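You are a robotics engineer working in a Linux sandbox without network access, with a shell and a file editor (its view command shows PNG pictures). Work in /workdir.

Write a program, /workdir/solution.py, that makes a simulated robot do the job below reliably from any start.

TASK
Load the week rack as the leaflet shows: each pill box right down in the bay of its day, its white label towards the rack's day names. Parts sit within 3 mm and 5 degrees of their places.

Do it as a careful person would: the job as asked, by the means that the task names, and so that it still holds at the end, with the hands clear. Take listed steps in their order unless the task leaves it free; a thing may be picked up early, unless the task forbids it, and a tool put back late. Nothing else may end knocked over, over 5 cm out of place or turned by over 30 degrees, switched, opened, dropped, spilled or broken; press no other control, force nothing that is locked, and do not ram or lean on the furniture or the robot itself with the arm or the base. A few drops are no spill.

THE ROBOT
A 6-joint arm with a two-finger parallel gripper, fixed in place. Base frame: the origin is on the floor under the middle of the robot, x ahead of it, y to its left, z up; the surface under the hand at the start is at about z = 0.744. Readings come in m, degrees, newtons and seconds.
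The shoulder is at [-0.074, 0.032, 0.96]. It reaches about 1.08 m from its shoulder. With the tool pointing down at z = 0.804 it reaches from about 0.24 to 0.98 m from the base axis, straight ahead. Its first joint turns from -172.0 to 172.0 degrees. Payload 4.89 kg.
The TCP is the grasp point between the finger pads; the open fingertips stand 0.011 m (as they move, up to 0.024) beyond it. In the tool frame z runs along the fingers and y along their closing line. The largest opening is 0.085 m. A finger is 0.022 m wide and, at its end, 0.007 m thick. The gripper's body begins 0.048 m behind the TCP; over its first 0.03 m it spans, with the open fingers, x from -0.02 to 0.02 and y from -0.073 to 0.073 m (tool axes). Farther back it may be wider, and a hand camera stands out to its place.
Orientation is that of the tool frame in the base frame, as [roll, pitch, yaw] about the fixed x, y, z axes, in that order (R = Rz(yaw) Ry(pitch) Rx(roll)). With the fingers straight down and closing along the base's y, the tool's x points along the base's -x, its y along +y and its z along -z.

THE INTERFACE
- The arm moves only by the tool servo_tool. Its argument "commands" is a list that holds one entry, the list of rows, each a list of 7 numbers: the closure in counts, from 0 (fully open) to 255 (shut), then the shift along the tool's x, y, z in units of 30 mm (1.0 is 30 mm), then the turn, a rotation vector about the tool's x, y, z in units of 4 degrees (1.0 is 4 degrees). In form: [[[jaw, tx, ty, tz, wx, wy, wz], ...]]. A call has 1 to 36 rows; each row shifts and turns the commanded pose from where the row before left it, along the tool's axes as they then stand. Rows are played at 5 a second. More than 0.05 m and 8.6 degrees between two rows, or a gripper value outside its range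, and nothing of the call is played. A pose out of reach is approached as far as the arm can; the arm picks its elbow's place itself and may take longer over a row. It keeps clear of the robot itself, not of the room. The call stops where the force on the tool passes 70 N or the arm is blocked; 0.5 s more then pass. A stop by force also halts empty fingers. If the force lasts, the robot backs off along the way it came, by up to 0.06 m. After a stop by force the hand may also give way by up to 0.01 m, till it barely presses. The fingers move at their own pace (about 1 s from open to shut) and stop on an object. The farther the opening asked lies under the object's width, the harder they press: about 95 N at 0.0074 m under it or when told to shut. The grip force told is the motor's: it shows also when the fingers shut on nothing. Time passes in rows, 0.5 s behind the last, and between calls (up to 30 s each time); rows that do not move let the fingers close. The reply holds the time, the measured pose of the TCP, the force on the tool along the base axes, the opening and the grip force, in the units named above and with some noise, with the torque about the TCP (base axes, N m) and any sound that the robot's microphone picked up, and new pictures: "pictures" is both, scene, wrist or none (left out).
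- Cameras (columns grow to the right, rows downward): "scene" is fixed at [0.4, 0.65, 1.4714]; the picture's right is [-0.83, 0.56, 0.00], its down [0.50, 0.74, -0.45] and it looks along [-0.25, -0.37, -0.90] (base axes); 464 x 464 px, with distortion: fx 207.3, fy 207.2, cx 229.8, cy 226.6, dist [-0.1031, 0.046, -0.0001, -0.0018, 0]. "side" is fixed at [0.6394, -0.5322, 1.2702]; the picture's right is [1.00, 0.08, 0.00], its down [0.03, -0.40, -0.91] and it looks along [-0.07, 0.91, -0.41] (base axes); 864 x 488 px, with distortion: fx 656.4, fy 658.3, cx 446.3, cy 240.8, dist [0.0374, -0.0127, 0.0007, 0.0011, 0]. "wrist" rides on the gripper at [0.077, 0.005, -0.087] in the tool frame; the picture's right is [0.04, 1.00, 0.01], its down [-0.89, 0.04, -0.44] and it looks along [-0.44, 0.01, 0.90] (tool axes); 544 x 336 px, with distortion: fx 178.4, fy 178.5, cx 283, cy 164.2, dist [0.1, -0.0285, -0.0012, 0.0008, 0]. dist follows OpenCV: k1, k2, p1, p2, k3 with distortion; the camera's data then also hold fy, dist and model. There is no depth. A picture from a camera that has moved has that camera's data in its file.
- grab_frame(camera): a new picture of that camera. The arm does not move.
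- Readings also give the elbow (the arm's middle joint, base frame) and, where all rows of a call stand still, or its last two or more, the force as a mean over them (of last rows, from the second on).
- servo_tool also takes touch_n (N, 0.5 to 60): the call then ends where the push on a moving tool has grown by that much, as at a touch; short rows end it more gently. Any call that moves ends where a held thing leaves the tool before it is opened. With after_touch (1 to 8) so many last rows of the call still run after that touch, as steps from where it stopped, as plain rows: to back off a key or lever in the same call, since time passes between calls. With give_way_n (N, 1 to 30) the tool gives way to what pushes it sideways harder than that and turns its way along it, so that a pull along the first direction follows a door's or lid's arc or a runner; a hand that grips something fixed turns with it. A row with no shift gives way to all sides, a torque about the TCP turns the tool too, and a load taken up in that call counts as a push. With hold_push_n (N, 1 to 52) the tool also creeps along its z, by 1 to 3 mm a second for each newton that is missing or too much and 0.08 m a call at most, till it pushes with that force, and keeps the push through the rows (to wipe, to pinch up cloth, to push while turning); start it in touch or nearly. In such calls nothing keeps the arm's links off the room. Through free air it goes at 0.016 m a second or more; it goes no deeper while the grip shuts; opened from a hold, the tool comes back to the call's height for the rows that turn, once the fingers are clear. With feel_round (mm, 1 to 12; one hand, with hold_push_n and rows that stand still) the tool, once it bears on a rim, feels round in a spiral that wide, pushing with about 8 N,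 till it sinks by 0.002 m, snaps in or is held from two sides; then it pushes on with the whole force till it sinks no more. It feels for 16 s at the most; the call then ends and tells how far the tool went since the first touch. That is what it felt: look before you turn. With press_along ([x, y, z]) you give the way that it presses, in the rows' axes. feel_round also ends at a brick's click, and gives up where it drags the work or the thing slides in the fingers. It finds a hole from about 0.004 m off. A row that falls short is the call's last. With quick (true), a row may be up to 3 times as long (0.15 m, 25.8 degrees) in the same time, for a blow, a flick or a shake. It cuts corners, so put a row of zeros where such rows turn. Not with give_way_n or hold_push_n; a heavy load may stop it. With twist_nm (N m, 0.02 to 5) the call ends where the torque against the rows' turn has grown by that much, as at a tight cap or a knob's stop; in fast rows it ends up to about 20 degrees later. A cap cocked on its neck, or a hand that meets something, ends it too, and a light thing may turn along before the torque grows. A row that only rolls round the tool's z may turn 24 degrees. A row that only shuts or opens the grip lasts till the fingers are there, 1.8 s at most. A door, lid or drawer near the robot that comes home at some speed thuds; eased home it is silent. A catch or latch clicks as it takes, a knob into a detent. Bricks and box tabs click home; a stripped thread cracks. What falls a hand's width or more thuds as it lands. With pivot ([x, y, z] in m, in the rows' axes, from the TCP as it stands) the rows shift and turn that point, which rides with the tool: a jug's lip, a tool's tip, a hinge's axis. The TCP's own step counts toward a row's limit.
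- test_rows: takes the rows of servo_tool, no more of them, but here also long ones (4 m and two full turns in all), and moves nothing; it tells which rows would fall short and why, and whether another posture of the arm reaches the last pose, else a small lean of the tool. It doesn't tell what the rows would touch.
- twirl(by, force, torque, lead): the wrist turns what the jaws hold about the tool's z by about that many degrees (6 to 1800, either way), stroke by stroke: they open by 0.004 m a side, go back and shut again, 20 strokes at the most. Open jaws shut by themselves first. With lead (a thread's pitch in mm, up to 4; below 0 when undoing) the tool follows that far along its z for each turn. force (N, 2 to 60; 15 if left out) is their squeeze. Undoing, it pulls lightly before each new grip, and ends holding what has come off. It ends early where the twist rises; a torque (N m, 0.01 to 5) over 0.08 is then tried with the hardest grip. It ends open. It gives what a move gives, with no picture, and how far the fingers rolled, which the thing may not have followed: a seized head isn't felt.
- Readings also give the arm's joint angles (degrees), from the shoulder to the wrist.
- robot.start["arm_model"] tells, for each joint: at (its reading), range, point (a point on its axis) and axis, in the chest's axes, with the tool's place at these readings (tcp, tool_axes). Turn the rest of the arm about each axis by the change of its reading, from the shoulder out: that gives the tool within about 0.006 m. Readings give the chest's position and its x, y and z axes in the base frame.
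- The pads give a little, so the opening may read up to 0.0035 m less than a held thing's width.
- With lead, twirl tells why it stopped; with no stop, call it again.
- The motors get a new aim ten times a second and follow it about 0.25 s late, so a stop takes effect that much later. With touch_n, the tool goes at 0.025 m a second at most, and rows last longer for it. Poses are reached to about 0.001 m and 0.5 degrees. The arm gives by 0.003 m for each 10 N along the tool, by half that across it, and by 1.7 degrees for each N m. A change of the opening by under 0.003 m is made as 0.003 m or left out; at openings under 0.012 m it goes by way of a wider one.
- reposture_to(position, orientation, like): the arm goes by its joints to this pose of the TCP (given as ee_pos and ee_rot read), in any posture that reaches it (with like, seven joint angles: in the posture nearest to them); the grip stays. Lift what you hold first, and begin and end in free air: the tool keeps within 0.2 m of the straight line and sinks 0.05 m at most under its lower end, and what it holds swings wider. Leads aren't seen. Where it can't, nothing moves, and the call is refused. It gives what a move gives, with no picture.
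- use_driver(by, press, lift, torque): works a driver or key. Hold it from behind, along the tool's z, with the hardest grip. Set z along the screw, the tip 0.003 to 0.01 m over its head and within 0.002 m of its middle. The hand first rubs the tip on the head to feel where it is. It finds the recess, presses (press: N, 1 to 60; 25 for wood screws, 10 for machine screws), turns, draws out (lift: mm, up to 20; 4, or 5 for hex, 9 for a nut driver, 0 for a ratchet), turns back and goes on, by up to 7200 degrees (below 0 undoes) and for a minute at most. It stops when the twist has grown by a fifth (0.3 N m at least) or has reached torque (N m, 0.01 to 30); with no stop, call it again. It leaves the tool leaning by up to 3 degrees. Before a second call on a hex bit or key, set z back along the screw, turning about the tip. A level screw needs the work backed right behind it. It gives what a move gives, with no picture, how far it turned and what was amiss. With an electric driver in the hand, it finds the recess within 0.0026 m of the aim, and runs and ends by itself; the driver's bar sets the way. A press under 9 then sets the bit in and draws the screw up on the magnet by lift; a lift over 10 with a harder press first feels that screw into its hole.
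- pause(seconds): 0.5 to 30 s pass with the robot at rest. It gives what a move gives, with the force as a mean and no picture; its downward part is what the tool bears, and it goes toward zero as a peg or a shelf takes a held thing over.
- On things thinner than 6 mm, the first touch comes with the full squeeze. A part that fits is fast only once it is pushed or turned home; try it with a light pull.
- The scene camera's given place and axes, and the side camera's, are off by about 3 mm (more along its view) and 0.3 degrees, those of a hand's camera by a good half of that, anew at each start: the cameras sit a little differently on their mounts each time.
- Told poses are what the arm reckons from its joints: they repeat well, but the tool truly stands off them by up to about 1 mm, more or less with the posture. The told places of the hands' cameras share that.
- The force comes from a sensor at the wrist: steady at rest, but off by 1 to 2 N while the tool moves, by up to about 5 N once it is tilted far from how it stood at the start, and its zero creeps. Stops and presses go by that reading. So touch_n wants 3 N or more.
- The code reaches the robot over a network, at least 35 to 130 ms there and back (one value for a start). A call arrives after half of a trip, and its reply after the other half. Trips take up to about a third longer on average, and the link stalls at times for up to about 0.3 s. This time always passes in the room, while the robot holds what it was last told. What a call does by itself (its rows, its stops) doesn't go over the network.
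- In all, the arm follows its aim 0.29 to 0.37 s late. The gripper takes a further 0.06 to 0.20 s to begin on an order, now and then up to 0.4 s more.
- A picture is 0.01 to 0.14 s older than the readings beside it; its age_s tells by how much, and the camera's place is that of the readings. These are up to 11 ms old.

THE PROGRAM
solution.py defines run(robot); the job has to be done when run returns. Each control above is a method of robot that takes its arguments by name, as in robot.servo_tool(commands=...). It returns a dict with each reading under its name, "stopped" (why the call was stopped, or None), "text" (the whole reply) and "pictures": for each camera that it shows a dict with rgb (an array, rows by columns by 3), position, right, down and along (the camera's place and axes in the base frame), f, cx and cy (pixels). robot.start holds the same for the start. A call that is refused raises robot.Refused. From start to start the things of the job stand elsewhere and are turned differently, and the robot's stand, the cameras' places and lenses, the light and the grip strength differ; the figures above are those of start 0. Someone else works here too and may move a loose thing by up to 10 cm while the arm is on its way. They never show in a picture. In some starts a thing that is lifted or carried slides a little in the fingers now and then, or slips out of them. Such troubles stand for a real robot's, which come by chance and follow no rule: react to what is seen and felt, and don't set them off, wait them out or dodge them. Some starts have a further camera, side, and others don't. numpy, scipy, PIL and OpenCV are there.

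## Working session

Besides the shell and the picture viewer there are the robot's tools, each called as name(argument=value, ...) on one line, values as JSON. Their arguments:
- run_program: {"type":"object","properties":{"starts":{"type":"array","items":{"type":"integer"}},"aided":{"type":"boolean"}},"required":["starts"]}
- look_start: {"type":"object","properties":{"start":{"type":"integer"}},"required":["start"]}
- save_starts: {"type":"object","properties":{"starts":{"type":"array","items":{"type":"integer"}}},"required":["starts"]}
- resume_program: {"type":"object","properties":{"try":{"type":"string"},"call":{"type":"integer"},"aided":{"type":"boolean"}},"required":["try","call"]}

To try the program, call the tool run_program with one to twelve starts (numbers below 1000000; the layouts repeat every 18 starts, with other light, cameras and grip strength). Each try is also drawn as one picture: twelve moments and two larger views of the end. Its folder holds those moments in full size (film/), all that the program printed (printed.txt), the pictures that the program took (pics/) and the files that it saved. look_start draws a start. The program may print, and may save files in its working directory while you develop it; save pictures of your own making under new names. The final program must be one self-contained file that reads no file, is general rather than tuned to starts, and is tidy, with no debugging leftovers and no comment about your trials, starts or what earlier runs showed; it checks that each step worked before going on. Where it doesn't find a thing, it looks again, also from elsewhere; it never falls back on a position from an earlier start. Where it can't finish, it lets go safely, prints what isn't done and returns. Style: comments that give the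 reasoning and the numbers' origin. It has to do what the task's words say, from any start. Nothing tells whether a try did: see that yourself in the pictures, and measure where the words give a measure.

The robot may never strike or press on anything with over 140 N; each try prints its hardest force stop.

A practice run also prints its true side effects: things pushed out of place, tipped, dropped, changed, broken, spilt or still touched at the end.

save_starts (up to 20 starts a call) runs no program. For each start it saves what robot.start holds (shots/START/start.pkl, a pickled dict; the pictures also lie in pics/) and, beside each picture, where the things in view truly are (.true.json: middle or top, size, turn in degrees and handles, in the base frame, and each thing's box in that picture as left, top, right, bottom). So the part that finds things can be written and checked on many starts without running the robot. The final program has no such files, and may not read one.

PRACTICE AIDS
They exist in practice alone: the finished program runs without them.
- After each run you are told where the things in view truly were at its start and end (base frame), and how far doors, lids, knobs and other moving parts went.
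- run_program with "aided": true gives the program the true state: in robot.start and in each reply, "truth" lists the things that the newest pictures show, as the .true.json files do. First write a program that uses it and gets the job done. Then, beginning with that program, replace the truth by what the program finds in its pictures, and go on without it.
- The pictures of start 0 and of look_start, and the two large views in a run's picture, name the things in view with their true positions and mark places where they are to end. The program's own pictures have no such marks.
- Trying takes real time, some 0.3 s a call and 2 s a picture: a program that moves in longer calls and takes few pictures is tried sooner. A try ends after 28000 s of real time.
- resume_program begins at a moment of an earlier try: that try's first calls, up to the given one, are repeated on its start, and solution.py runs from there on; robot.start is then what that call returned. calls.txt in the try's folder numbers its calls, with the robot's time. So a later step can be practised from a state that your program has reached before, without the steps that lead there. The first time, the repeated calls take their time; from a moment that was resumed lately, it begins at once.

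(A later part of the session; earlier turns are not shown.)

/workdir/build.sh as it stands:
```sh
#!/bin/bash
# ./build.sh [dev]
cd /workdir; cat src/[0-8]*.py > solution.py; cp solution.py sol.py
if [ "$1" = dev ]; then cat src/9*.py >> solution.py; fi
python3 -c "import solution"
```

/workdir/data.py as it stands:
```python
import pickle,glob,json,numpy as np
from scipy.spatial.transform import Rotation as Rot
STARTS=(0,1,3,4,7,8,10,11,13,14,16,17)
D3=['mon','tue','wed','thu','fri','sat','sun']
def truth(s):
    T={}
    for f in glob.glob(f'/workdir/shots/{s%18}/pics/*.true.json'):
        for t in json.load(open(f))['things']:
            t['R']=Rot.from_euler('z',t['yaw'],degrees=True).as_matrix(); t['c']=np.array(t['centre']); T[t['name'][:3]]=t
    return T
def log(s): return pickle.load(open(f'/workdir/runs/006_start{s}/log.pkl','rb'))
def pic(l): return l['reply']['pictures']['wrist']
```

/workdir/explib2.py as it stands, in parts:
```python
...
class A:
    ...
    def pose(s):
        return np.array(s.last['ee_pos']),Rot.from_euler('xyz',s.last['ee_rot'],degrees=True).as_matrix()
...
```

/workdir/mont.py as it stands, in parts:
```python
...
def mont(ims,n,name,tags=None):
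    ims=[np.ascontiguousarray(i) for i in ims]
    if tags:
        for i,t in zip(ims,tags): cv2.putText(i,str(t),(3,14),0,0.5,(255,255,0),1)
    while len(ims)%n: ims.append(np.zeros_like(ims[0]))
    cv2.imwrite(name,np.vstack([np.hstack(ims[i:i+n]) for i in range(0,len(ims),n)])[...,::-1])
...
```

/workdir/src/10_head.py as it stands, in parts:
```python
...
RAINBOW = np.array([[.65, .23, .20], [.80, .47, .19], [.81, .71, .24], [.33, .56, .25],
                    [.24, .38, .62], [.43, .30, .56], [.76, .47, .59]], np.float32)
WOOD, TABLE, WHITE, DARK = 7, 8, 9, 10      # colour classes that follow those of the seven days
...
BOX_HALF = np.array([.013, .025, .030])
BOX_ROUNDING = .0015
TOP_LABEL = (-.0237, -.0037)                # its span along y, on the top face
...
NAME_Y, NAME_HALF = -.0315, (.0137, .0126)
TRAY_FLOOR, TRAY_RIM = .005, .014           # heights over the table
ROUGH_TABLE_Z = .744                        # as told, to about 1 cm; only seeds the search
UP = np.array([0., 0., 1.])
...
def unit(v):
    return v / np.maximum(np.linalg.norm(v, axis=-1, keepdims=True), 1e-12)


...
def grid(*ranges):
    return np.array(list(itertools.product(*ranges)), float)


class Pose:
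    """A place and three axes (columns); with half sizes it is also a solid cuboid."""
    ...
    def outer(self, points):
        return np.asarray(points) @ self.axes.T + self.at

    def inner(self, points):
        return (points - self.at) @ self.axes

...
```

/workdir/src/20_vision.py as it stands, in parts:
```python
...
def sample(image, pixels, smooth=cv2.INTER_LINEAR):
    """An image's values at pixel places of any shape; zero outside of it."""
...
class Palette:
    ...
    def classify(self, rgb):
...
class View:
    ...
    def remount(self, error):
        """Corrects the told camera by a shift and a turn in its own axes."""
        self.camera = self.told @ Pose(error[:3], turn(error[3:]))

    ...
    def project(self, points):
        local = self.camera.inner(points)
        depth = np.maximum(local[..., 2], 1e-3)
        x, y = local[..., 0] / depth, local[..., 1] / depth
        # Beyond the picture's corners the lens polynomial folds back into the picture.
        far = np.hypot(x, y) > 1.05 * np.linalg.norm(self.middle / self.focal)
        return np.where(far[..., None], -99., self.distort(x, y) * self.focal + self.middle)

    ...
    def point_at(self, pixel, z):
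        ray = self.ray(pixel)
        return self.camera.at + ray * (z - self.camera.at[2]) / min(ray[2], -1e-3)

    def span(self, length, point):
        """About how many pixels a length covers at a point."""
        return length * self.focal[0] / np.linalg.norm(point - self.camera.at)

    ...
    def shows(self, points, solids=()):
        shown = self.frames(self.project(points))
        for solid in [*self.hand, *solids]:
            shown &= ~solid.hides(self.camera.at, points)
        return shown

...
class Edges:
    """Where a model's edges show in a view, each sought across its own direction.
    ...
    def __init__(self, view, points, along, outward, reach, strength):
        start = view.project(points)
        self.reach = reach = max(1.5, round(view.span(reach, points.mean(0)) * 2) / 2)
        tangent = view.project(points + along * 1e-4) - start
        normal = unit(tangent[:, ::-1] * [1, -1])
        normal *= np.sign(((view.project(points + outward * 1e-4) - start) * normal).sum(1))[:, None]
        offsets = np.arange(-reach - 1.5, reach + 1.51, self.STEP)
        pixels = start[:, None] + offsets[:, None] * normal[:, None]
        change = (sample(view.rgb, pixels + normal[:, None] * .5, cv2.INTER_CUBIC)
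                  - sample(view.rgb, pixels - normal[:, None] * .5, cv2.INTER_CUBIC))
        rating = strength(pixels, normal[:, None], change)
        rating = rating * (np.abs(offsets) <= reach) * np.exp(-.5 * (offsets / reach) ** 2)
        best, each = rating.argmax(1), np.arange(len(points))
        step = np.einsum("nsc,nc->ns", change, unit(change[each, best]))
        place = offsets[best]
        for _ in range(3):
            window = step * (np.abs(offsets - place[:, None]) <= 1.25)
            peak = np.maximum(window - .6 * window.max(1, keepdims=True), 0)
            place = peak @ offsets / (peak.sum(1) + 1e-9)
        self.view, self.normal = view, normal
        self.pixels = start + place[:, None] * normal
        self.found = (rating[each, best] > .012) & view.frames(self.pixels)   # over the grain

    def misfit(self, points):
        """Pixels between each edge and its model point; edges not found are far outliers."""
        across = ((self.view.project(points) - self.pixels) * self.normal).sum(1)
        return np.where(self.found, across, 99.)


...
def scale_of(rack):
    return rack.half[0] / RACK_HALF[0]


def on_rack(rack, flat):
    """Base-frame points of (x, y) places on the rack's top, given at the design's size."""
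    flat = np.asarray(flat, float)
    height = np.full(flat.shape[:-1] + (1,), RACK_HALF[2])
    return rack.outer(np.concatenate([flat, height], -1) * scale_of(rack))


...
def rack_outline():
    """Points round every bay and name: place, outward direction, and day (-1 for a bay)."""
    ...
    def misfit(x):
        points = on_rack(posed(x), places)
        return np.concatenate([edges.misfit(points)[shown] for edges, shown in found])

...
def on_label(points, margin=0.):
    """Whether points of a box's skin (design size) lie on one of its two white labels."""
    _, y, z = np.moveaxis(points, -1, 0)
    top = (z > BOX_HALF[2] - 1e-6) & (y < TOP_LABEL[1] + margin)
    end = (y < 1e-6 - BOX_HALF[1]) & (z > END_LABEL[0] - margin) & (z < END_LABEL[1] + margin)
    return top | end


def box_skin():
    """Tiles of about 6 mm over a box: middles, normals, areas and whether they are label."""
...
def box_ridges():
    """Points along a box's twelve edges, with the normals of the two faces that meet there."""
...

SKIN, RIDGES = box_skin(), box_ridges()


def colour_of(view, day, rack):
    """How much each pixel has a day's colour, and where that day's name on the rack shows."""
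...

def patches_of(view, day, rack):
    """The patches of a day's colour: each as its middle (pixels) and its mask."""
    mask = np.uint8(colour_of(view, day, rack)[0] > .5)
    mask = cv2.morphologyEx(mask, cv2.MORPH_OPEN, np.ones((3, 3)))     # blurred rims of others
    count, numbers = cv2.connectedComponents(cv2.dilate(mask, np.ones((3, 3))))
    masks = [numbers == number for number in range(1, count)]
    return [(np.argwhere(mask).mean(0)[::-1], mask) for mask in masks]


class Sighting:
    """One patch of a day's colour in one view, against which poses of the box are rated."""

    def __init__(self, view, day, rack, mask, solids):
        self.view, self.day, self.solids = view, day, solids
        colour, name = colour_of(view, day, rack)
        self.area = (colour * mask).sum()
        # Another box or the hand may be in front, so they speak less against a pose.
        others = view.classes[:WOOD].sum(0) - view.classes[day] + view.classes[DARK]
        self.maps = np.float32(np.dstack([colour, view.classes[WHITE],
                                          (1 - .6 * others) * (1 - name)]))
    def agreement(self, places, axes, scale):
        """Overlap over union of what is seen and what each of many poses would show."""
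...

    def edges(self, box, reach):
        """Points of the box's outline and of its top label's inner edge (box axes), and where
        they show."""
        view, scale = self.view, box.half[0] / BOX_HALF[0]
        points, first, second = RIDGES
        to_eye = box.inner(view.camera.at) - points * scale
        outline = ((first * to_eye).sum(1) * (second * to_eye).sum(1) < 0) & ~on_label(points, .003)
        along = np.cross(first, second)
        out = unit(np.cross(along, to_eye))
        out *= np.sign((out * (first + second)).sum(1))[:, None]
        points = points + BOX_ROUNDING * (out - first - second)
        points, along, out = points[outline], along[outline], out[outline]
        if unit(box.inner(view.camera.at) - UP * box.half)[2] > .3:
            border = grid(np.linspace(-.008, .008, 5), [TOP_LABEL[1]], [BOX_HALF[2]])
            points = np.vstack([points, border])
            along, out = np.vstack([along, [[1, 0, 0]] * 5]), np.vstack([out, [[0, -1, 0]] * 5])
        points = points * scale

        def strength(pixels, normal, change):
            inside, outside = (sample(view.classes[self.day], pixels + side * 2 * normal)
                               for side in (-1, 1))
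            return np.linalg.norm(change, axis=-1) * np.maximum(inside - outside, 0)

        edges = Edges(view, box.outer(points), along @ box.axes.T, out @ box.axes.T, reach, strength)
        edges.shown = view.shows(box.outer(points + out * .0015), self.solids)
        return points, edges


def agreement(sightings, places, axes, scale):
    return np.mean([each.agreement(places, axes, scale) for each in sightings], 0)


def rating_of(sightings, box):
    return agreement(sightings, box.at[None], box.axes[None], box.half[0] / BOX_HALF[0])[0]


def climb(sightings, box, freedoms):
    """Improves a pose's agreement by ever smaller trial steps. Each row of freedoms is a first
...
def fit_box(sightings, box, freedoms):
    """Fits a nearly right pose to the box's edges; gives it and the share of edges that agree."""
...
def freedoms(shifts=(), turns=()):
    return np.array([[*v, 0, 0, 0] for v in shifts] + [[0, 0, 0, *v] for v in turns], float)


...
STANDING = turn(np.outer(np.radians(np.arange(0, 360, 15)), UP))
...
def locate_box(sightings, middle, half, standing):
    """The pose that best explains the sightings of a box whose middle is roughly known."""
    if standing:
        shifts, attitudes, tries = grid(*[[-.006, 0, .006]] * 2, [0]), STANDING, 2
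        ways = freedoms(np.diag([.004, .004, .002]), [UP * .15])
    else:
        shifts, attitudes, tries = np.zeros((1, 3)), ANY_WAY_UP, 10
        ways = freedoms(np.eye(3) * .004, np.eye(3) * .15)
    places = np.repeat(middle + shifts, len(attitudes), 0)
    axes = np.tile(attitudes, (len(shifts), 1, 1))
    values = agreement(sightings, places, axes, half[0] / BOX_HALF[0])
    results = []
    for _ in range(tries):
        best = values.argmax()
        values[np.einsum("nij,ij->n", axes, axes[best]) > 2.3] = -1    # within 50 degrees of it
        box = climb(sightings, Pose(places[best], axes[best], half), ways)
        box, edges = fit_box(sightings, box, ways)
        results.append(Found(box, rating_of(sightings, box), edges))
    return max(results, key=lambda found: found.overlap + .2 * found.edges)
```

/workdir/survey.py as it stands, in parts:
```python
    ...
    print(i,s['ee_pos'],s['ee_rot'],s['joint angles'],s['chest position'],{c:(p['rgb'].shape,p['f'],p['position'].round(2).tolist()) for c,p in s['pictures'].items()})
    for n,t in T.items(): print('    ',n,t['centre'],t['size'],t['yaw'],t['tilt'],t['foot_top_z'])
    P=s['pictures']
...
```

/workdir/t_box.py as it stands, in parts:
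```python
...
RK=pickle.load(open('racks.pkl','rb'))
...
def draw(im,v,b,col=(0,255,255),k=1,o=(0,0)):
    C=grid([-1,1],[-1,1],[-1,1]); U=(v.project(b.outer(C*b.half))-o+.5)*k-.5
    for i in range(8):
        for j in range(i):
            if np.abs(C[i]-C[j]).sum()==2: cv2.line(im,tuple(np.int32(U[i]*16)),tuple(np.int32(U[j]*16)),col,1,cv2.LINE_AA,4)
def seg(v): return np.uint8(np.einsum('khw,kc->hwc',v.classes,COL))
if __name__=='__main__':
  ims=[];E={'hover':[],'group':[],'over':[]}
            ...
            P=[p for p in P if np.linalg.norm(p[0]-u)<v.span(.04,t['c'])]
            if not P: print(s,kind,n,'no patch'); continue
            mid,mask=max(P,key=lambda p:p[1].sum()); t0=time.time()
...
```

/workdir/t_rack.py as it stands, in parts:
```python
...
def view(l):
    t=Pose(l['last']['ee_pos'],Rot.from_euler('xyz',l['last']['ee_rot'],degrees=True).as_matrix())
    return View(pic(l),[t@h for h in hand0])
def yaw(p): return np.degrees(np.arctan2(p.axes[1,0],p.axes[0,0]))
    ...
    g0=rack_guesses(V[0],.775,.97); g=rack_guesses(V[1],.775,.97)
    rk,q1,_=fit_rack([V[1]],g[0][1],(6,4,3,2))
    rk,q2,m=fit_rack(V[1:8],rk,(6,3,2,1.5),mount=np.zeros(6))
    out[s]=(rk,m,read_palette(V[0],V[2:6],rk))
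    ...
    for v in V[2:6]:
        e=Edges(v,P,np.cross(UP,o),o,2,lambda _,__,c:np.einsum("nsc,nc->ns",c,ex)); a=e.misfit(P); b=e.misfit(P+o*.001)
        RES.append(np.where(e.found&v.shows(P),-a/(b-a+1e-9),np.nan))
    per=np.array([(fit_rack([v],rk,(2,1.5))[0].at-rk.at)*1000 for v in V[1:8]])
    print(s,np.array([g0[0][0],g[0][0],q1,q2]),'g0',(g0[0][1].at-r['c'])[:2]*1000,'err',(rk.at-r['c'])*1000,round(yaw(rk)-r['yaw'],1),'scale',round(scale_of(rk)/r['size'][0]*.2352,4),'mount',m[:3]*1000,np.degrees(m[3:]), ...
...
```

View /workdir/pics/m.png

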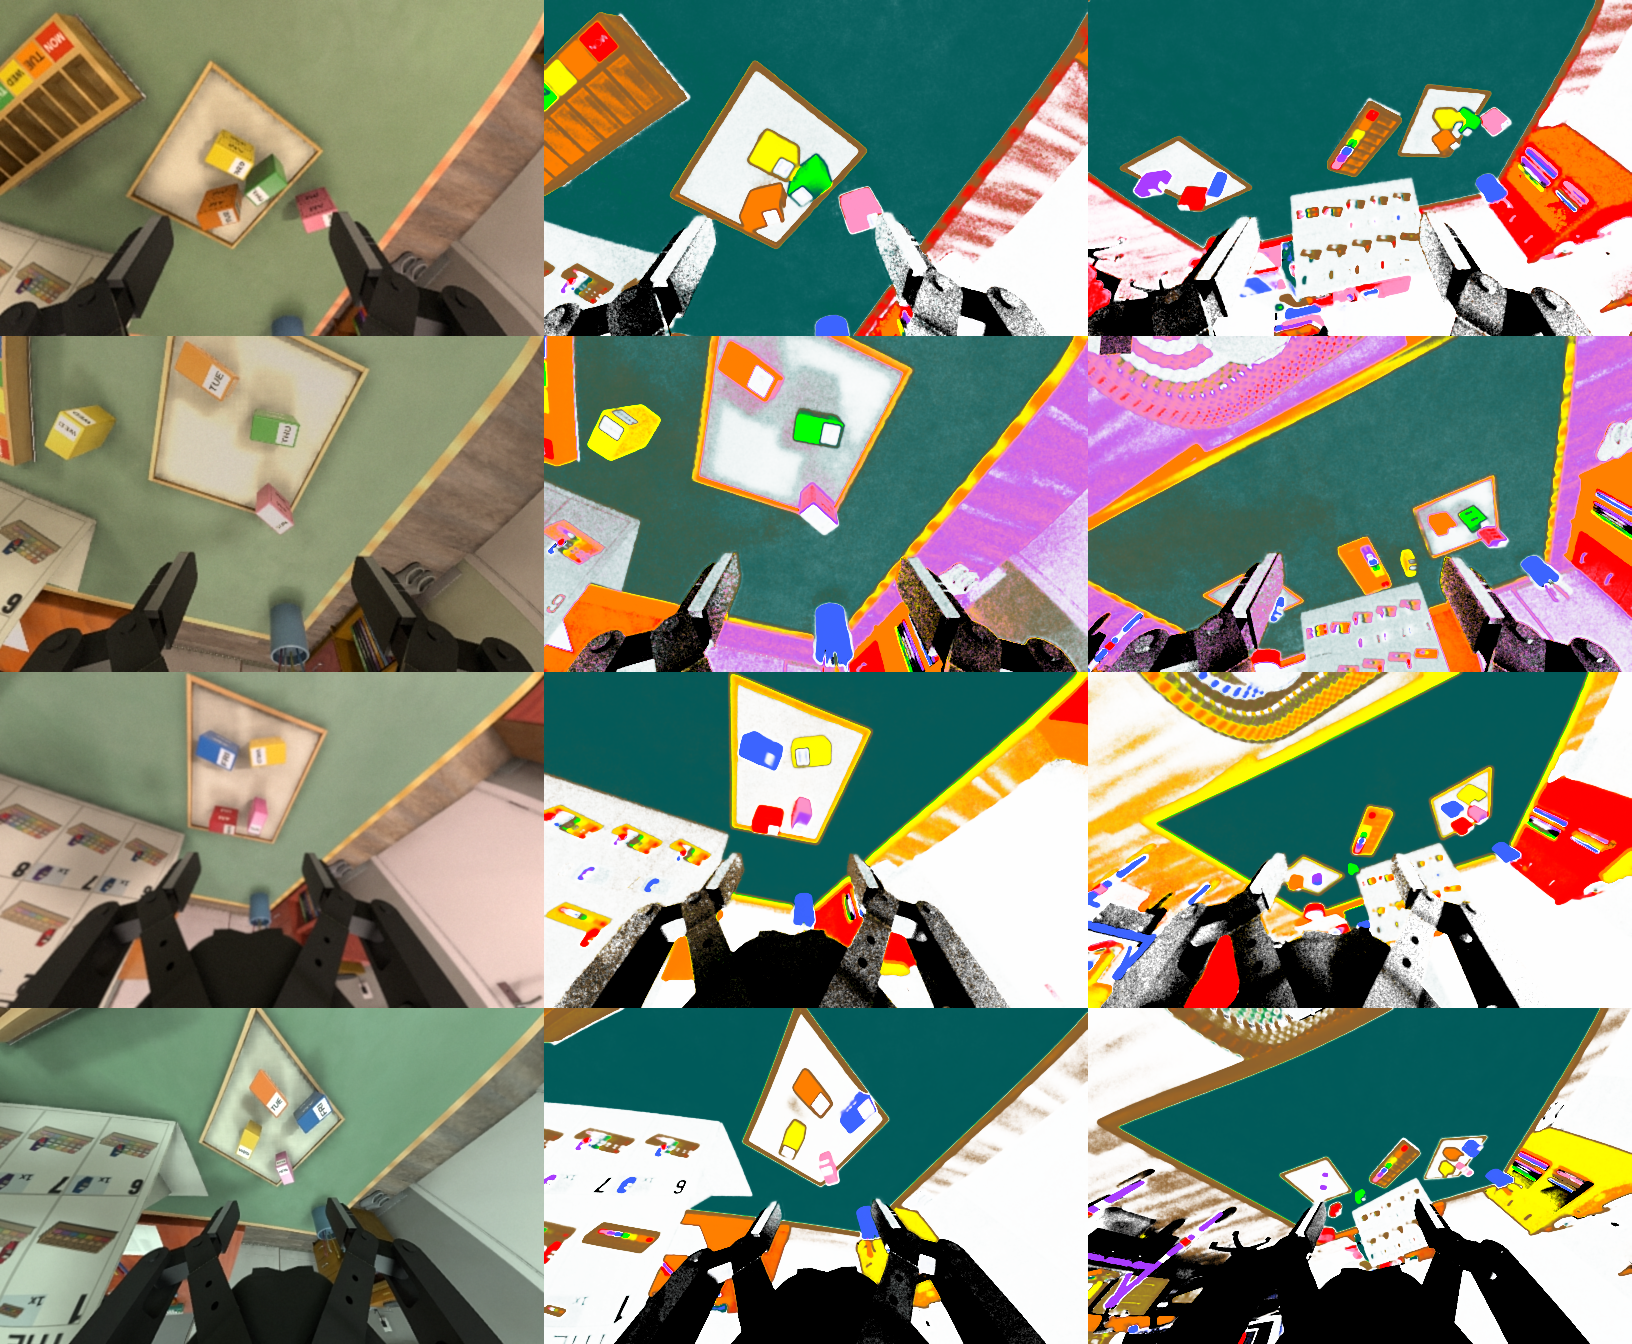

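```bash
cd /workdir; sed -i 's/(6,4,3,2))/(.011,.007,.004,.002))/; s/(6,3,2,1.5),mount/(.009,.005,.003,.002),mount/; s/UP,o),o,2,/UP,o),o,.002,/; s/rk,(2,1.5))/rk,(.002,.0015))/' t_rack.py; python3 t_rack.py | cut -c1-170 | head -12; python3 t_box.py | tail -32
```

```text
0 [0.95 0.87 0.95 0.97] g0 [ 1. -1.] err [ 0.6  -0.77  0.77] 0.7 scale 1.0117 mount [ 0.79 -0.08 -4.03] [ 0.02  0.28 -0.48] per [0.09 0.09 0.16] 0.7
1 [0.89 0.87 0.95 0.98] g0 [3. 3.] err [-1.14 -0.97 -0.17] -0.4 scale 1.0141 mount [ 1.86  1.11 -1.97] [ 0.22  0.02 -0.1 ] per [0.09 0.09 0.19] 0.7
3 [0.89 0.87 0.98 0.96] g0 [-5. -3.] err [-0.67  1.46 -1.05] -0.3 scale 1.0144 mount [0.96 0.54 0.76] [-0.26  0.08  0.06] per [0.03 0.17 0.19] 0.7
4 [0.92 0.91 0.91 0.95] g0 [1. 1.] err [-0.19 -0.87  0.68] 0.7 scale 1.0027 mount [ 1.57 -0.08 -1.43] [-0.05  0.2  -0.23] per [0.05 0.07 0.19] 0.6
7 [0.81 0.82 0.94 0.97] g0 [-10. -11.] err [ 0.58 -0.78 -0.13] 0.3 scale 1.0092 mount [-0.74 -0.16 -0.95] [-0.13  0.25 -0.04] per [0.06 0.12 0.12] 0.6
8 [0.83 0.9  0.82 0.92] g0 [-11. -12.] err [ 0.57  0.7  -0.68] 0.1 scale 1.0096 mount [ 2.34  1.96 -0.26] [-0.1   0.32  0.05] per [0.11 0.21 0.49] 0.6
10 [0.88 0.87 0.95 0.97] g0 [ 2. -4.] err [ 0.02 -1.12  0.05] -0.2 scale 1.014 mount [0.88 0.13 1.21] [ 0.04 -0.01  0.07] per [0.09 0.11 0.18] 0.7
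11 [0.86 0.88 0.92 0.96] g0 [7. 2.] err [-1.59  0.9  -0.29] 0.1 scale 1.0171 mount [ 1.26 -0.57  2.32] [ 0.1   0.14 -0.11] per [0.1  0.12 0.19] 0.7
13 [0.88 0.88 0.93 0.96] g0 [0. 5.] err [ 0.97 -0.05 -0.92] 0.7 scale 1.0133 mount [-0.18  0.92 -1.1 ] [-0.14 -0.1  -0.24] per [0.06 0.11 0.18] 0.7
14 [0.91 0.84 0.95 0.96] g0 [6. 4.] err [ 0.44  1.5  -0.29] -0.2 scale 1.0202 mount [-0.99  1.31 -1.8 ] [-0.03 -0.02 -0.04] per [0.08 0.1  0.18] 0.7
16 [0.85 0.78 0.93 0.97] g0 [-3. -8.] err [ 1.19 -0.49  0.54] 0.5 scale 1.0139 mount [1.1  1.9  1.45] [-0.03  0.13 -0.09] per [0.05 0.06 0.09] 0.7
17 [0.87 0.84 0.92 0.97] g0 [-1. -9.] err [-0.54 -0.2   0.04] -0.1 scale 1.0122 mount [0.95 0.58 3.9 ] [-0.07  0.21  0.08] per [0.08 0.04 0.09] 0.7
14 group wed [ 2.94  2.55 -8.26 -0.38  0.91  1.    0.04]
14 group fri [-1.42  1.85 -8.12 -0.11  0.81  0.75  0.04]
14 group sun [ 0.69  3.94 -5.88  0.82  0.77  0.81  0.04]
14 hover fri [-1.05  2.05 -4.91 -0.86  0.85  0.88  0.04]
16 over thu [ -31.6   -21.04   -4.72 -179.63    0.31    0.35    0.04]
16 hover sun [ 1.56  2.18 -4.34  0.4   0.92  0.98  0.04]
16 group tue [ 3.76  2.54 -7.11  0.8   0.74  0.98  0.04]
16 hover tue [ 2.15  1.26 -4.16  0.3   0.76  0.98  0.04]
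16 hover mon [-1.43  2.   -3.69 -0.26  0.89  0.91  0.04]
16 hover wed [ 2.63  3.4  -6.88 -4.41  0.85  0.81  0.04]
16 group mon [ 2.2   2.45 -6.09 -0.06  0.92  1.    0.04]
16 group fri [ 0.99  5.43 -8.72  0.99  0.87  0.83  0.04]
16 group sat [-6.13  1.29 -9.32 -8.09  0.82  0.55  0.04]
16 hover fri [ 2.02  1.22 -3.23  0.77  0.92  0.98  0.04]
16 hover sat [ -9.24  16.88   0.3  179.48   0.52   0.7    0.04]
17 hover sun [ 0.96  0.45 -3.69  0.13  0.92  0.85  0.04]
17 group mon [  4.5    3.52 -10.49  -0.47   0.9    0.93   0.04]
17 group thu [-0.18  1.78 -8.91  1.89  0.75  0.9   0.04]
17 group sun [ 1.47 -1.43 -5.44 -0.48  0.91  0.88  0.04]
17 hover mon [ 2.54  0.98 -5.38 -0.2   0.9   0.98  0.04]
17 hover thu [ 3.78 -0.02 -6.71  1.33  0.81  0.48  0.04]
17 hover wed [-0.51  1.14 -3.73 -1.76  0.8   0.85  0.04]
17 hover fri [ 0.71  1.3  -4.85 -0.01  0.87  0.88  0.04]
17 group tue [-0.63 -0.16 -7.21  0.45  0.85  0.98  0.04]
17 group wed [ 4.01  1.48 -5.02  0.41  0.76  0.98  0.04]
17 group fri [ 2.04 -0.05 -6.94  0.73  0.88  1.    0.04]
17 group sat [ 1.22  3.78 -8.97  0.21  0.79  0.9   0.04]
17 hover sat [ 2.31  1.26 -4.87  0.02  0.87  1.    0.04]
17 hover tue [-0.66  1.08 -5.42  0.04  0.89  0.96  0.04]
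hover 84 [ 1.13  1.39 -4.79  0.14  0.86  0.9   0.04] [ 4.56  2.55  1.82 43.68  0.08  0.13  0.  ] [0.52 0.42]
group 70 [ 2.    2.18 -6.91  0.08  0.82  0.9   0.04] [ 4.64  4.94  2.96 44.69  0.1   0.16  0.  ] [0.47 0.27]
over 75 [ 0.69  4.88 -5.07 -0.06  0.79  0.94  0.04] [ 6.94  7.53  3.52 42.5   0.14  0.17  0.  ] [0.31 0.19]
```

```bash
cd /workdir; cat > t_box2.py <<'E'
from t_box import *
ims=[];tags=[];E={'hover':[],'group':[],'over':[]}
lim=float(sys.argv[1]) if len(sys.argv)>1 else .7
for s in STARTS:
    L=log(s);T=truth(s); V=[view(l) for l in L]; rk,m,pal=RK[s]; z0=rk.at[2]-rk.half[2]; half=BOX_HALF*scale_of(rk)
    for v in V: v.remount(m); v.classes=pal.classify(v.rgb)
    for l,v in zip(L,V):
        if l['tag']=='rack': continue
        kind=l['tag'] if l['tag'] in E else 'hover'
        for d,n in enumerate(D3):
            t=T[n]
            if kind=='hover' and n!=l['tag']: continue
            if kind=='group' and np.linalg.norm((t['c']-v.camera.at)[:2])>.25: continue
            if not v.shows(t['c'][None])[0]: continue
            u=v.project(t['c']); P=patches_of(v,d,rk)
            P=[p for p in P if np.linalg.norm(p[0]-u)<v.span(.04,t['c'])]
            if not P: print(s,kind,n,'no patch'); continue
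            mid,mask=max(P,key=lambda p:p[1].sum()); t0=time.time()
            f=locate_box([Sighting(v,d,rk,mask,[])],v.point_at(mid,z0+half[2]+.003),half,True)
            e=np.r_[(f.pose.at-t['c']-(rk.at-T['wee']['c']))*1000,(yaw(f.pose)-t['yaw']+180)%360-180,f.overlap,f.edges,time.time()-t0]; E[kind].append(e)
            if kind!='over' and (abs(e[3])>(3 if kind=='hover' else 6) or f.overlap<lim-(kind=='group')*.08):
                h=int(v.span(.055,t['c'])); o=np.int32(u)-h; k=160/(2*h)
                crop=lambda a: cv2.resize(cv2.getRectSubPix(a,(2*h,2*h),tuple(o+h-.5)),(160,160),interpolation=cv2.INTER_CUBIC)
                a=crop(np.uint8(v.rgb*255)); draw(a,v,f.pose,k=k,o=o); ims+=[a,crop(seg(v))]; tags+=[f'{s} {kind} {e[3]:.0f}',f'{f.overlap:.2f} {f.edges:.2f}']
for k,e in E.items():
    e=np.array(e); print(k,len(e),np.median(e,0),np.median(np.abs(e-np.median(e,0)),0)*1.48,np.min(e,0)[4:6],'flips',(np.abs(e[:,3])>30).sum())
print(len(ims)//2)
if ims: mont(ims[:60],10,'pics/m.png',tags)
E
python3 t_box2.py
```

```text
hover 84 [ 1.18  1.54 -4.66  0.14  0.86  0.9   0.04] [1.66 1.45 1.19 0.92 0.07 0.11 0.  ] [0.52 0.42] flips 5
group 70 [ 1.72  2.   -6.69  0.08  0.82  0.9   0.04] [1.97 2.4  2.12 0.83 0.1  0.13 0.  ] [0.47 0.27] flips 6
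over 75 [ 1.17  4.42 -5.15 -0.06  0.79  0.94  0.04] [4.48 6.23 3.13 4.22 0.08 0.06 0.  ] [0.31 0.19] flips 6
21
```

View /workdir/pics/m.png

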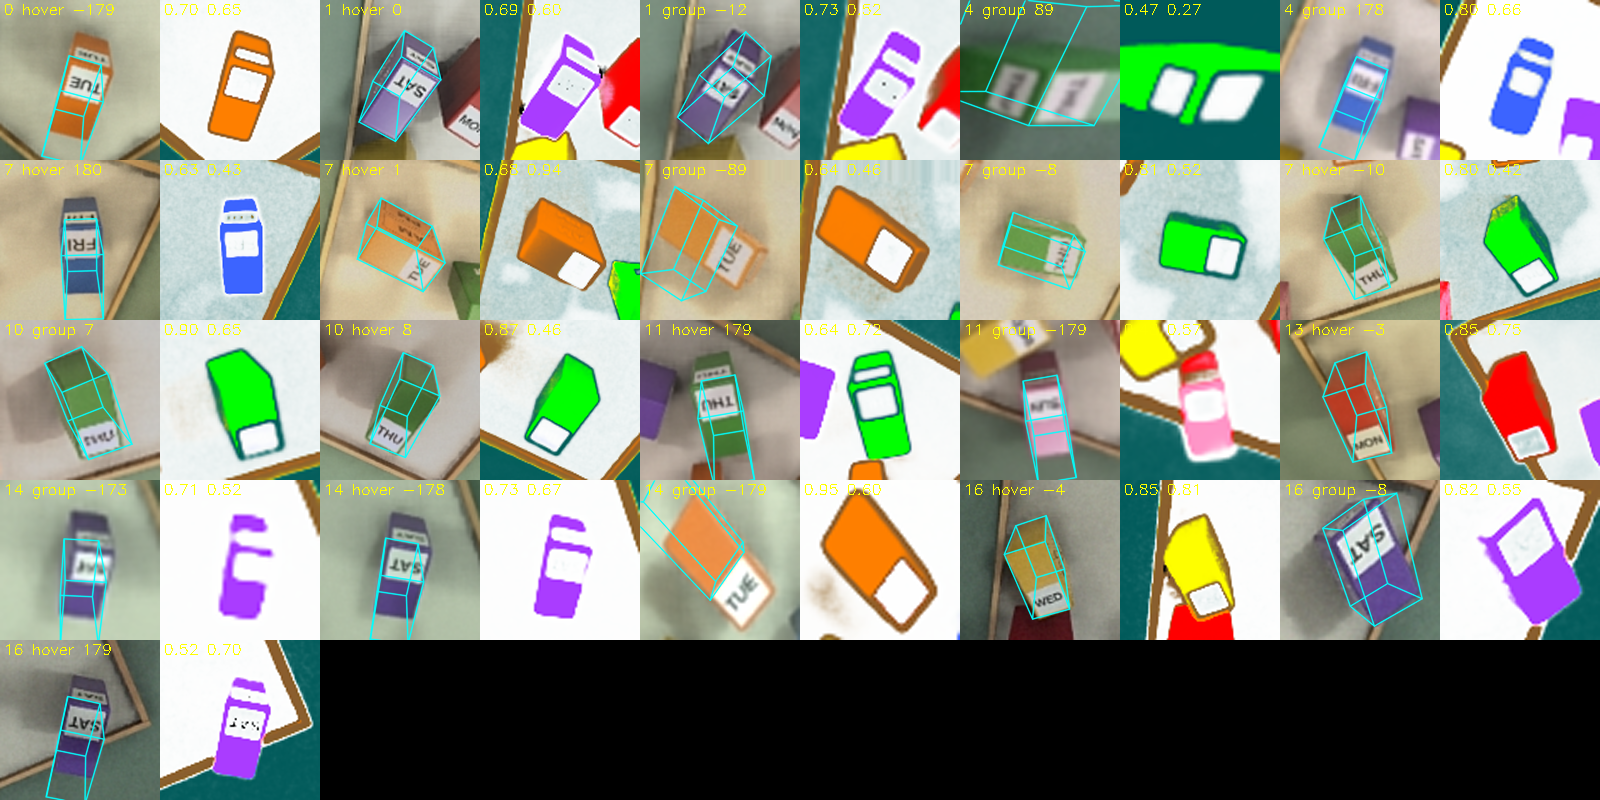

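```bash
cd /workdir; cat > t_size.py <<'E'
from t_box import *; import sol
from scipy.optimize import least_squares
for gamma in (1,2.2):
  rows=[];RES=[];tops=[];ends=[]
  for s in STARTS:
    L=log(s);T=truth(s); V=[view(l) for l in L]; rk,m,pal=RK[s]; z0=rk.at[2]-rk.half[2]; half=BOX_HALF*scale_of(rk)/1.013
    for v in V: v.remount(m); v.classes=pal.classify(v.rgb); v.raw=v.rgb; v.rgb=v.rgb**gamma
    places,outward,days=rack_outline(); P=on_rack(rk,places); o=outward@rk.axes.T
    wood = np.array([.7, .58, .4]); chroma = wood - RAINBOW[days] - (wood - RAINBOW[days]).mean(1, keepdims=True); ex = unit(np.where(days[:, None] < 0, wood, chroma))
    for v in V[2:6]:
        e=Edges(v,P,np.cross(UP,o),o,.002,lambda _,__,c:np.einsum("nsc,nc->ns",c,ex)); a=e.misfit(P); b=e.misfit(P+o*.001)
        RES.append(np.where(e.found&v.shows(P),-a/(b-a+1e-9),np.nan))
    for l,v in zip(L,V):
        if l['tag'] not in D3: continue
        d=D3.index(l['tag']); t=T[l['tag']]; b=Pose(t['c']+(rk.at-T['wee']['c']),t['R'],half)
        S=[Sighting(v,d,rk,1,[])]; b,q=fit_box(S,b,freedoms(np.diag([.002,.002,.0001]),[UP*.02]))
        p,e=S[0].edges(b,.002); r=-e.misfit(b.outer(p))/v.span(.001,b.at); ok=e.found&e.shown
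        k=half[0]/BOX_HALF[0]; lab=np.abs(p[:,1]/k-TOP_LABEL[1])<1e-6; top=(p[:,2]>half[2]-.002)&~lab; bot=p[:,2]<-half[2]+.002
        rows.append([t['foot_top_z'][0]-T['wee']['foot_top_z'][0]>.003,*[np.median(r[ok&x]) if (ok&x).any() else np.nan for x in (top,bot,~top&~bot&~lab,lab)]])
        if gamma==1:
            u,w=np.meshgrid(np.arange(-.032,.032,.0001),np.arange(-.018,.018,.0001))
            tops.append(sample(v.raw,v.project(b.outer(np.dstack([w,u,w*0+.03])*k))))
            if unit(b.inner(v.camera.at)-[0,-.025,0])[1]<-.25: ends.append(sample(v.raw,v.project(b.outer(np.dstack([w,w*0-.025,u])*k))))
  rows=np.array(rows,float); print(gamma,'rack',np.nanmedian(np.array(RES).reshape(-1,7,2,4,4),axis=(0,1,4)).ravel())
  print(' tray',np.nanmedian(rows[rows[:,0]==1],0),'table',np.nanmedian(rows[rows[:,0]==0],0),np.nanstd(rows,0))
  if gamma==1: 
      ims=[np.uint8(np.mean(x,0)*255) for x in (tops,ends)]
      for im in ims:
          for k in range(20,640,50): cv2.line(im,(k,0),(k,10+10*(k==320)),(255,255,255))
      mont(ims,2,'pics/m.png')
E
python3 t_size.py
```

```text
1 rack [-0.03 -0.01 -0.08 -0.03  0.03  0.02  0.19  0.13]
 tray [ 1.   -0.31 -0.09 -0.19 -0.69] table [ 0.   -0.44 -0.   -0.17 -0.56] [0.4  0.31 0.25 0.18 0.31]
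2.2 rack [0.2  0.2  0.2  0.25 0.15 0.14 0.34 0.24]
 tray [ 1.   -0.18 -0.04 -0.16 -0.42] table [ 0.   -0.43 -0.05 -0.14 -0.42] [0.4  0.29 0.24 0.14 0.31]
```

View /workdir/pics/m.png

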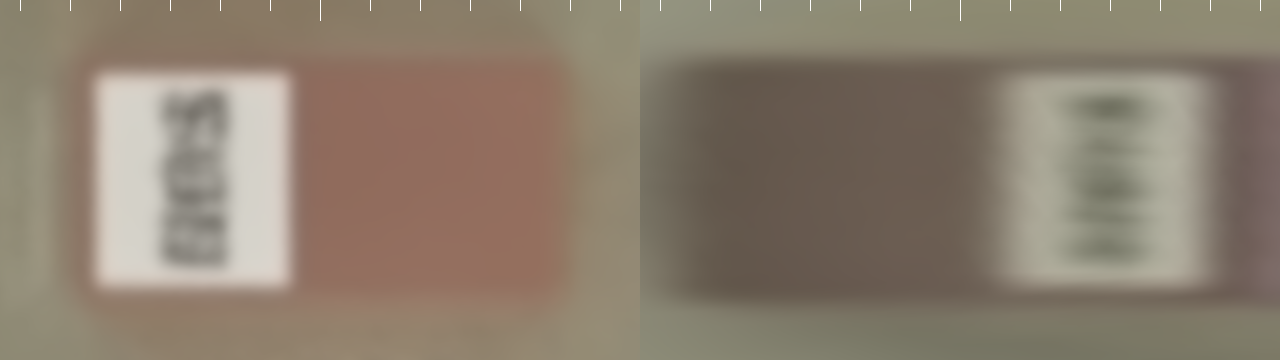

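```bash
cd /workdir; python3 - <<'E'
s=open('src/10_head.py').read()
a=s.index('BOX_ROUNDING'); b=s.index('TRAY_FLOOR')
s=s[:a]+'''BOX_ROUNDING = .002
LABEL_HALF_WIDTH = .0108
TOP_LABEL = (-.0224, -.0030)                # its span along y, on the top face
END_LABEL = (.004, .025)                    # its span along z, on the labelled end
RACK_HALF = np.array([.115, .0474, .016])
BAY_PITCH, BAY_Y, BAY_HALF, BAY_DEPTH = .031, .0132, (.0137, .0256), .0235
NAME_Y, NAME_HALF = -.0319, (.0139, .0129)
'''+s[b:]
open('src/10_head.py','w').write(s)
s=open('src/20_vision.py').read()
a=s.index('def patches_of'); b=s.index('class Sighting')
s=s[:a]+'''def patches_of(view, day, rack):
    """The patches of a day's colour, largest first: each as its middle (pixels) and its mask."""
    mask = np.uint8(colour_of(view, day, rack)[0] > .5)
    mask = cv2.morphologyEx(mask, cv2.MORPH_OPEN, np.ones((3, 3)))     # drops others' blurred rims
    count, numbers, stats, middles = cv2.connectedComponentsWithStats(mask)
    left, patches = sorted(range(1, count), key=lambda n: -stats[n, cv2.CC_STAT_AREA])[:40], []
    places = {n: view.point_at(middles[n], rack.at[2] + rack.half[2]) for n in left}
    while left:
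        # The labels can cut a box's colour in pieces, so pieces within its size go together.
        ray = view.ray(middles[left[0]])
        pieces = [n for n in left
                  if np.linalg.norm(np.cross(places[n] - places[left[0]], ray)) < .075]
        left = [n for n in left if n not in pieces]
        mask = cv2.dilate(np.uint8(np.isin(numbers, pieces)), np.ones((3, 3)))
        patches.append((np.argwhere(mask).mean(0)[::-1], mask))
    return patches


'''+s[b:]
a=s.index('    def edges(self, box, reach)'); b=s.index('def agreement(sightings')
s=s[:a]+'''    def edges(self, box, reach):
        """Points of the box's outline and round its top label (box axes), and where they show."""
        view, scale = self.view, box.half[0] / BOX_HALF[0]
        points, first, second = RIDGES
        eye = box.inner(view.camera.at) / scale
        to_eye = eye - points
        along = np.cross(first, second)
        out = unit(np.cross(along, to_eye))
        out *= np.sign((out * (first + second)).sum(1))[:, None]
        # Beside a label that shows, the rim of colour is too thin to give an outline.
        first_shows, second_shows = (first * to_eye).sum(1) > 0, (second * to_eye).sum(1) > 0
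        inward = points - np.where(first_shows[:, None], second, first) * .003
        outline = (first_shows != second_shows) & ~on_label(inward, .002)
        points = points + BOX_ROUNDING * (out - first - second)
        points, along, out = points[outline], along[outline], out[outline]
        if unit(eye - UP * BOX_HALF)[2] > .3:
            points, out = np.vstack([points, LABEL_RIM[0]]), np.vstack([out, LABEL_RIM[1]])
            along = np.vstack([along, np.cross(UP, LABEL_RIM[1])])
        points = points * scale
        round_label = np.arange(len(points))[:, None] >= outline.sum()

        def strength(pixels, normal, change):
            inside, outside = (sample(view.classes[self.day], pixels + side * 2 * normal)
                               for side in (-1, 1))
            leaves_colour = np.linalg.norm(change, axis=-1) * np.maximum(inside - outside, 0)
            leaves_white = (change @ unit(RAINBOW[self.day] - RAINBOW[self.day].mean())
                            * sample(view.classes[WHITE], pixels - 2 * normal))
            return np.where(round_label, leaves_white, leaves_colour)

        edges = Edges(view, box.outer(points), along @ box.axes.T, out @ box.axes.T, reach, strength)
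        edges.shown = view.shows(box.outer(points + out * .0015), self.solids)
        return points, edges


'''+s[b:]
s=s.replace('''SKIN, RIDGES = box_skin(), box_ridges()
''','''def label_rim():
    """Points round the top label, with their outward directions."""
    middle = np.array([0, np.mean(TOP_LABEL), BOX_HALF[2]])
    half = np.array([LABEL_HALF_WIDTH, np.ptp(TOP_LABEL) / 2, 0])
    return np.array([[middle + (out + np.cross(UP, out) * part) * half, out]
                     for out in map(heading, np.arange(4) * np.pi / 2)
                     for part in np.linspace(-.7, .7, 5)]).swapaxes(0, 1)


SKIN, RIDGES, LABEL_RIM = box_skin(), box_ridges(), label_rim()
''')
s=s.replace("grid(*[[-.006, 0, .006]] * 2, [0]), STANDING, 2","grid(*[np.linspace(-.014, .014, 5)] * 2, [0]), STANDING, 3")
s=s.replace("found.overlap + .2 * found.edges","found.overlap + .5 * found.edges")
open('src/20_vision.py','w').write(s)
E
./build.sh; python3 t_rack.py | tail -7|head -2;  python3 t_box2.py .75
```

```text
[[-0.01 -0.07 -0.04 -0.03 -0.11  0.11  0.01 -0.08]
 [ 0.01 -0.09 -0.05 -0.   -0.24  0.05  0.05  0.25]
hover 84 [ 0.1   0.48 -1.28  0.2   0.86  0.93  0.07] [1.15 1.15 1.   0.49 0.08 0.07 0.  ] [0.67 0.34] flips 0
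group 70 [ 0.33  0.86 -2.46  0.39  0.82  0.9   0.06] [1.31 1.56 2.27 0.57 0.08 0.1  0.  ] [0.57 0.38] flips 2
over 75 [ 1.12  4.54 -4.41  0.16  0.81  0.85  0.06] [3.97 3.54 2.77 2.25 0.08 0.06 0.  ] [0.34 0.24] flips 1
14
```

View /workdir/pics/m.png

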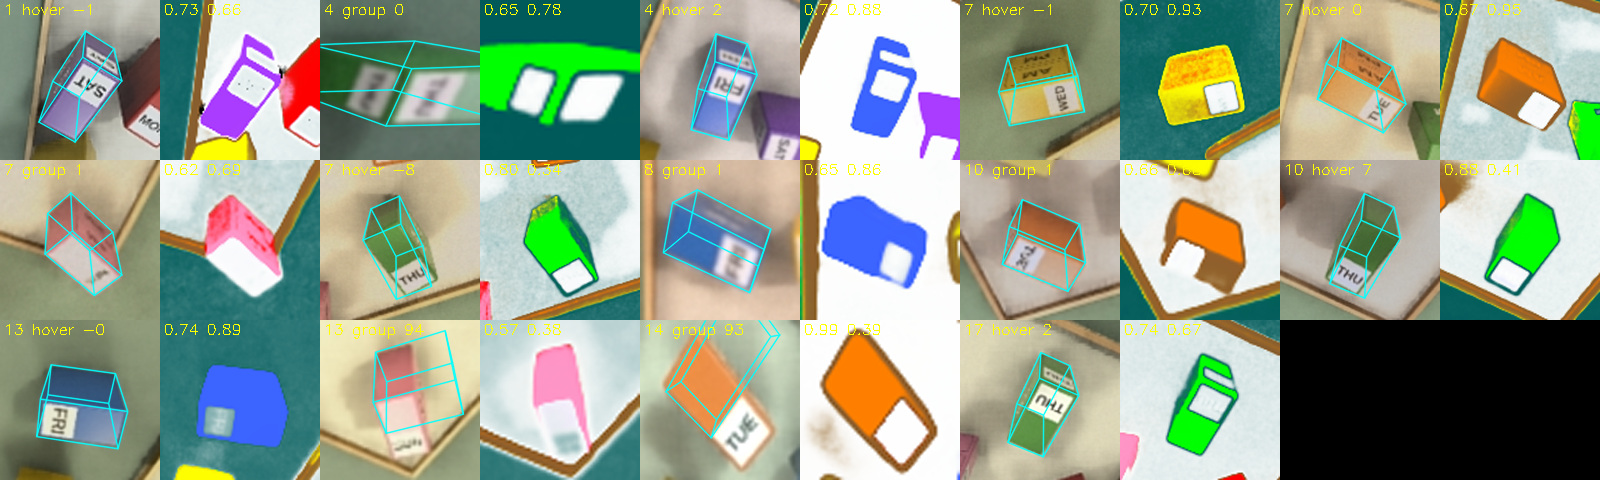

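```bash
cd /workdir; cat > t_dbg.py <<'E'
from t_box import *
def show(v,S,b,reach,tag,size=300):
    u=v.project(b.at); h=int(v.span(.05,b.at)); o=np.int32(u)-h; k=size/(2*h)
    a=cv2.resize(cv2.getRectSubPix(np.uint8(v.rgb*255),(2*h,2*h),tuple(o+h-.5)),(size,size),interpolation=cv2.INTER_CUBIC)
    p,e=S.edges(b,reach); U=(v.project(b.outer(p))-o+.5)*k; W=(e.pixels-o+.5)*k
    for x,y,f,sh in zip(U,W,e.found,e.shown):
        cv2.circle(a,tuple(np.int32(x)),1,(0,255,255) if sh else (90,90,90),-1)
        if f and sh: cv2.circle(a,tuple(np.int32(y)),1,(255,0,0),-1)
    cv2.putText(a,tag,(3,14),0,.5,(255,255,0)); return a
if __name__=='__main__':
  ims=[]
  for s in (7,10):
    L=log(s);T=truth(s); rk,m,pal=RK[s]; z0=rk.at[2]-rk.half[2]; half=BOX_HALF*scale_of(rk)
    l=[l for l in L if l['tag']=='thu'][0]; v=view(l); v.remount(m); v.classes=pal.classify(v.rgb); t=T['thu']
    mid,mask=patches_of(v,3,rk)[0]; S=Sighting(v,3,rk,mask,[])
    f=locate_box([S],v.point_at(mid,z0+half[2]+.003),half,True); ims.append(show(v,S,f.pose,.005,'res')); print(f.pose.at-t['c'])
    b=Pose(t['c'],t['R'],half); ways = freedoms(np.diag([.004, .004, .002]), [UP * .15]); b2,q=fit_box([S],b,ways); print(q,rating_of([S],b2),b2.at-t['c'],yaw(b2)-t['yaw']); ims.append(show(v,S,b2,.0015,'true'))
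    b3=climb([S],b,ways); print(rating_of([S],b3),b3.at-t['c'],yaw(b3)-t['yaw'])
  mont(ims,4,'pics/m.png')
E
python3 t_dbg.py
```

```text
[-0.  0. -0.]
0.7297297297297297 0.7423606356117648 [-0.  0. -0.] 0.03533308944335545
0.8207857644493103 [-0.    0.   -0.01] -11.178310723815798
[-0.  0. -0.]
0.8918918918918919 0.8177190998361258 [-0. -0. -0.] 0.259603144626567
0.8964311153599099 [-0.  0. -0.] -349.10598641638285
```

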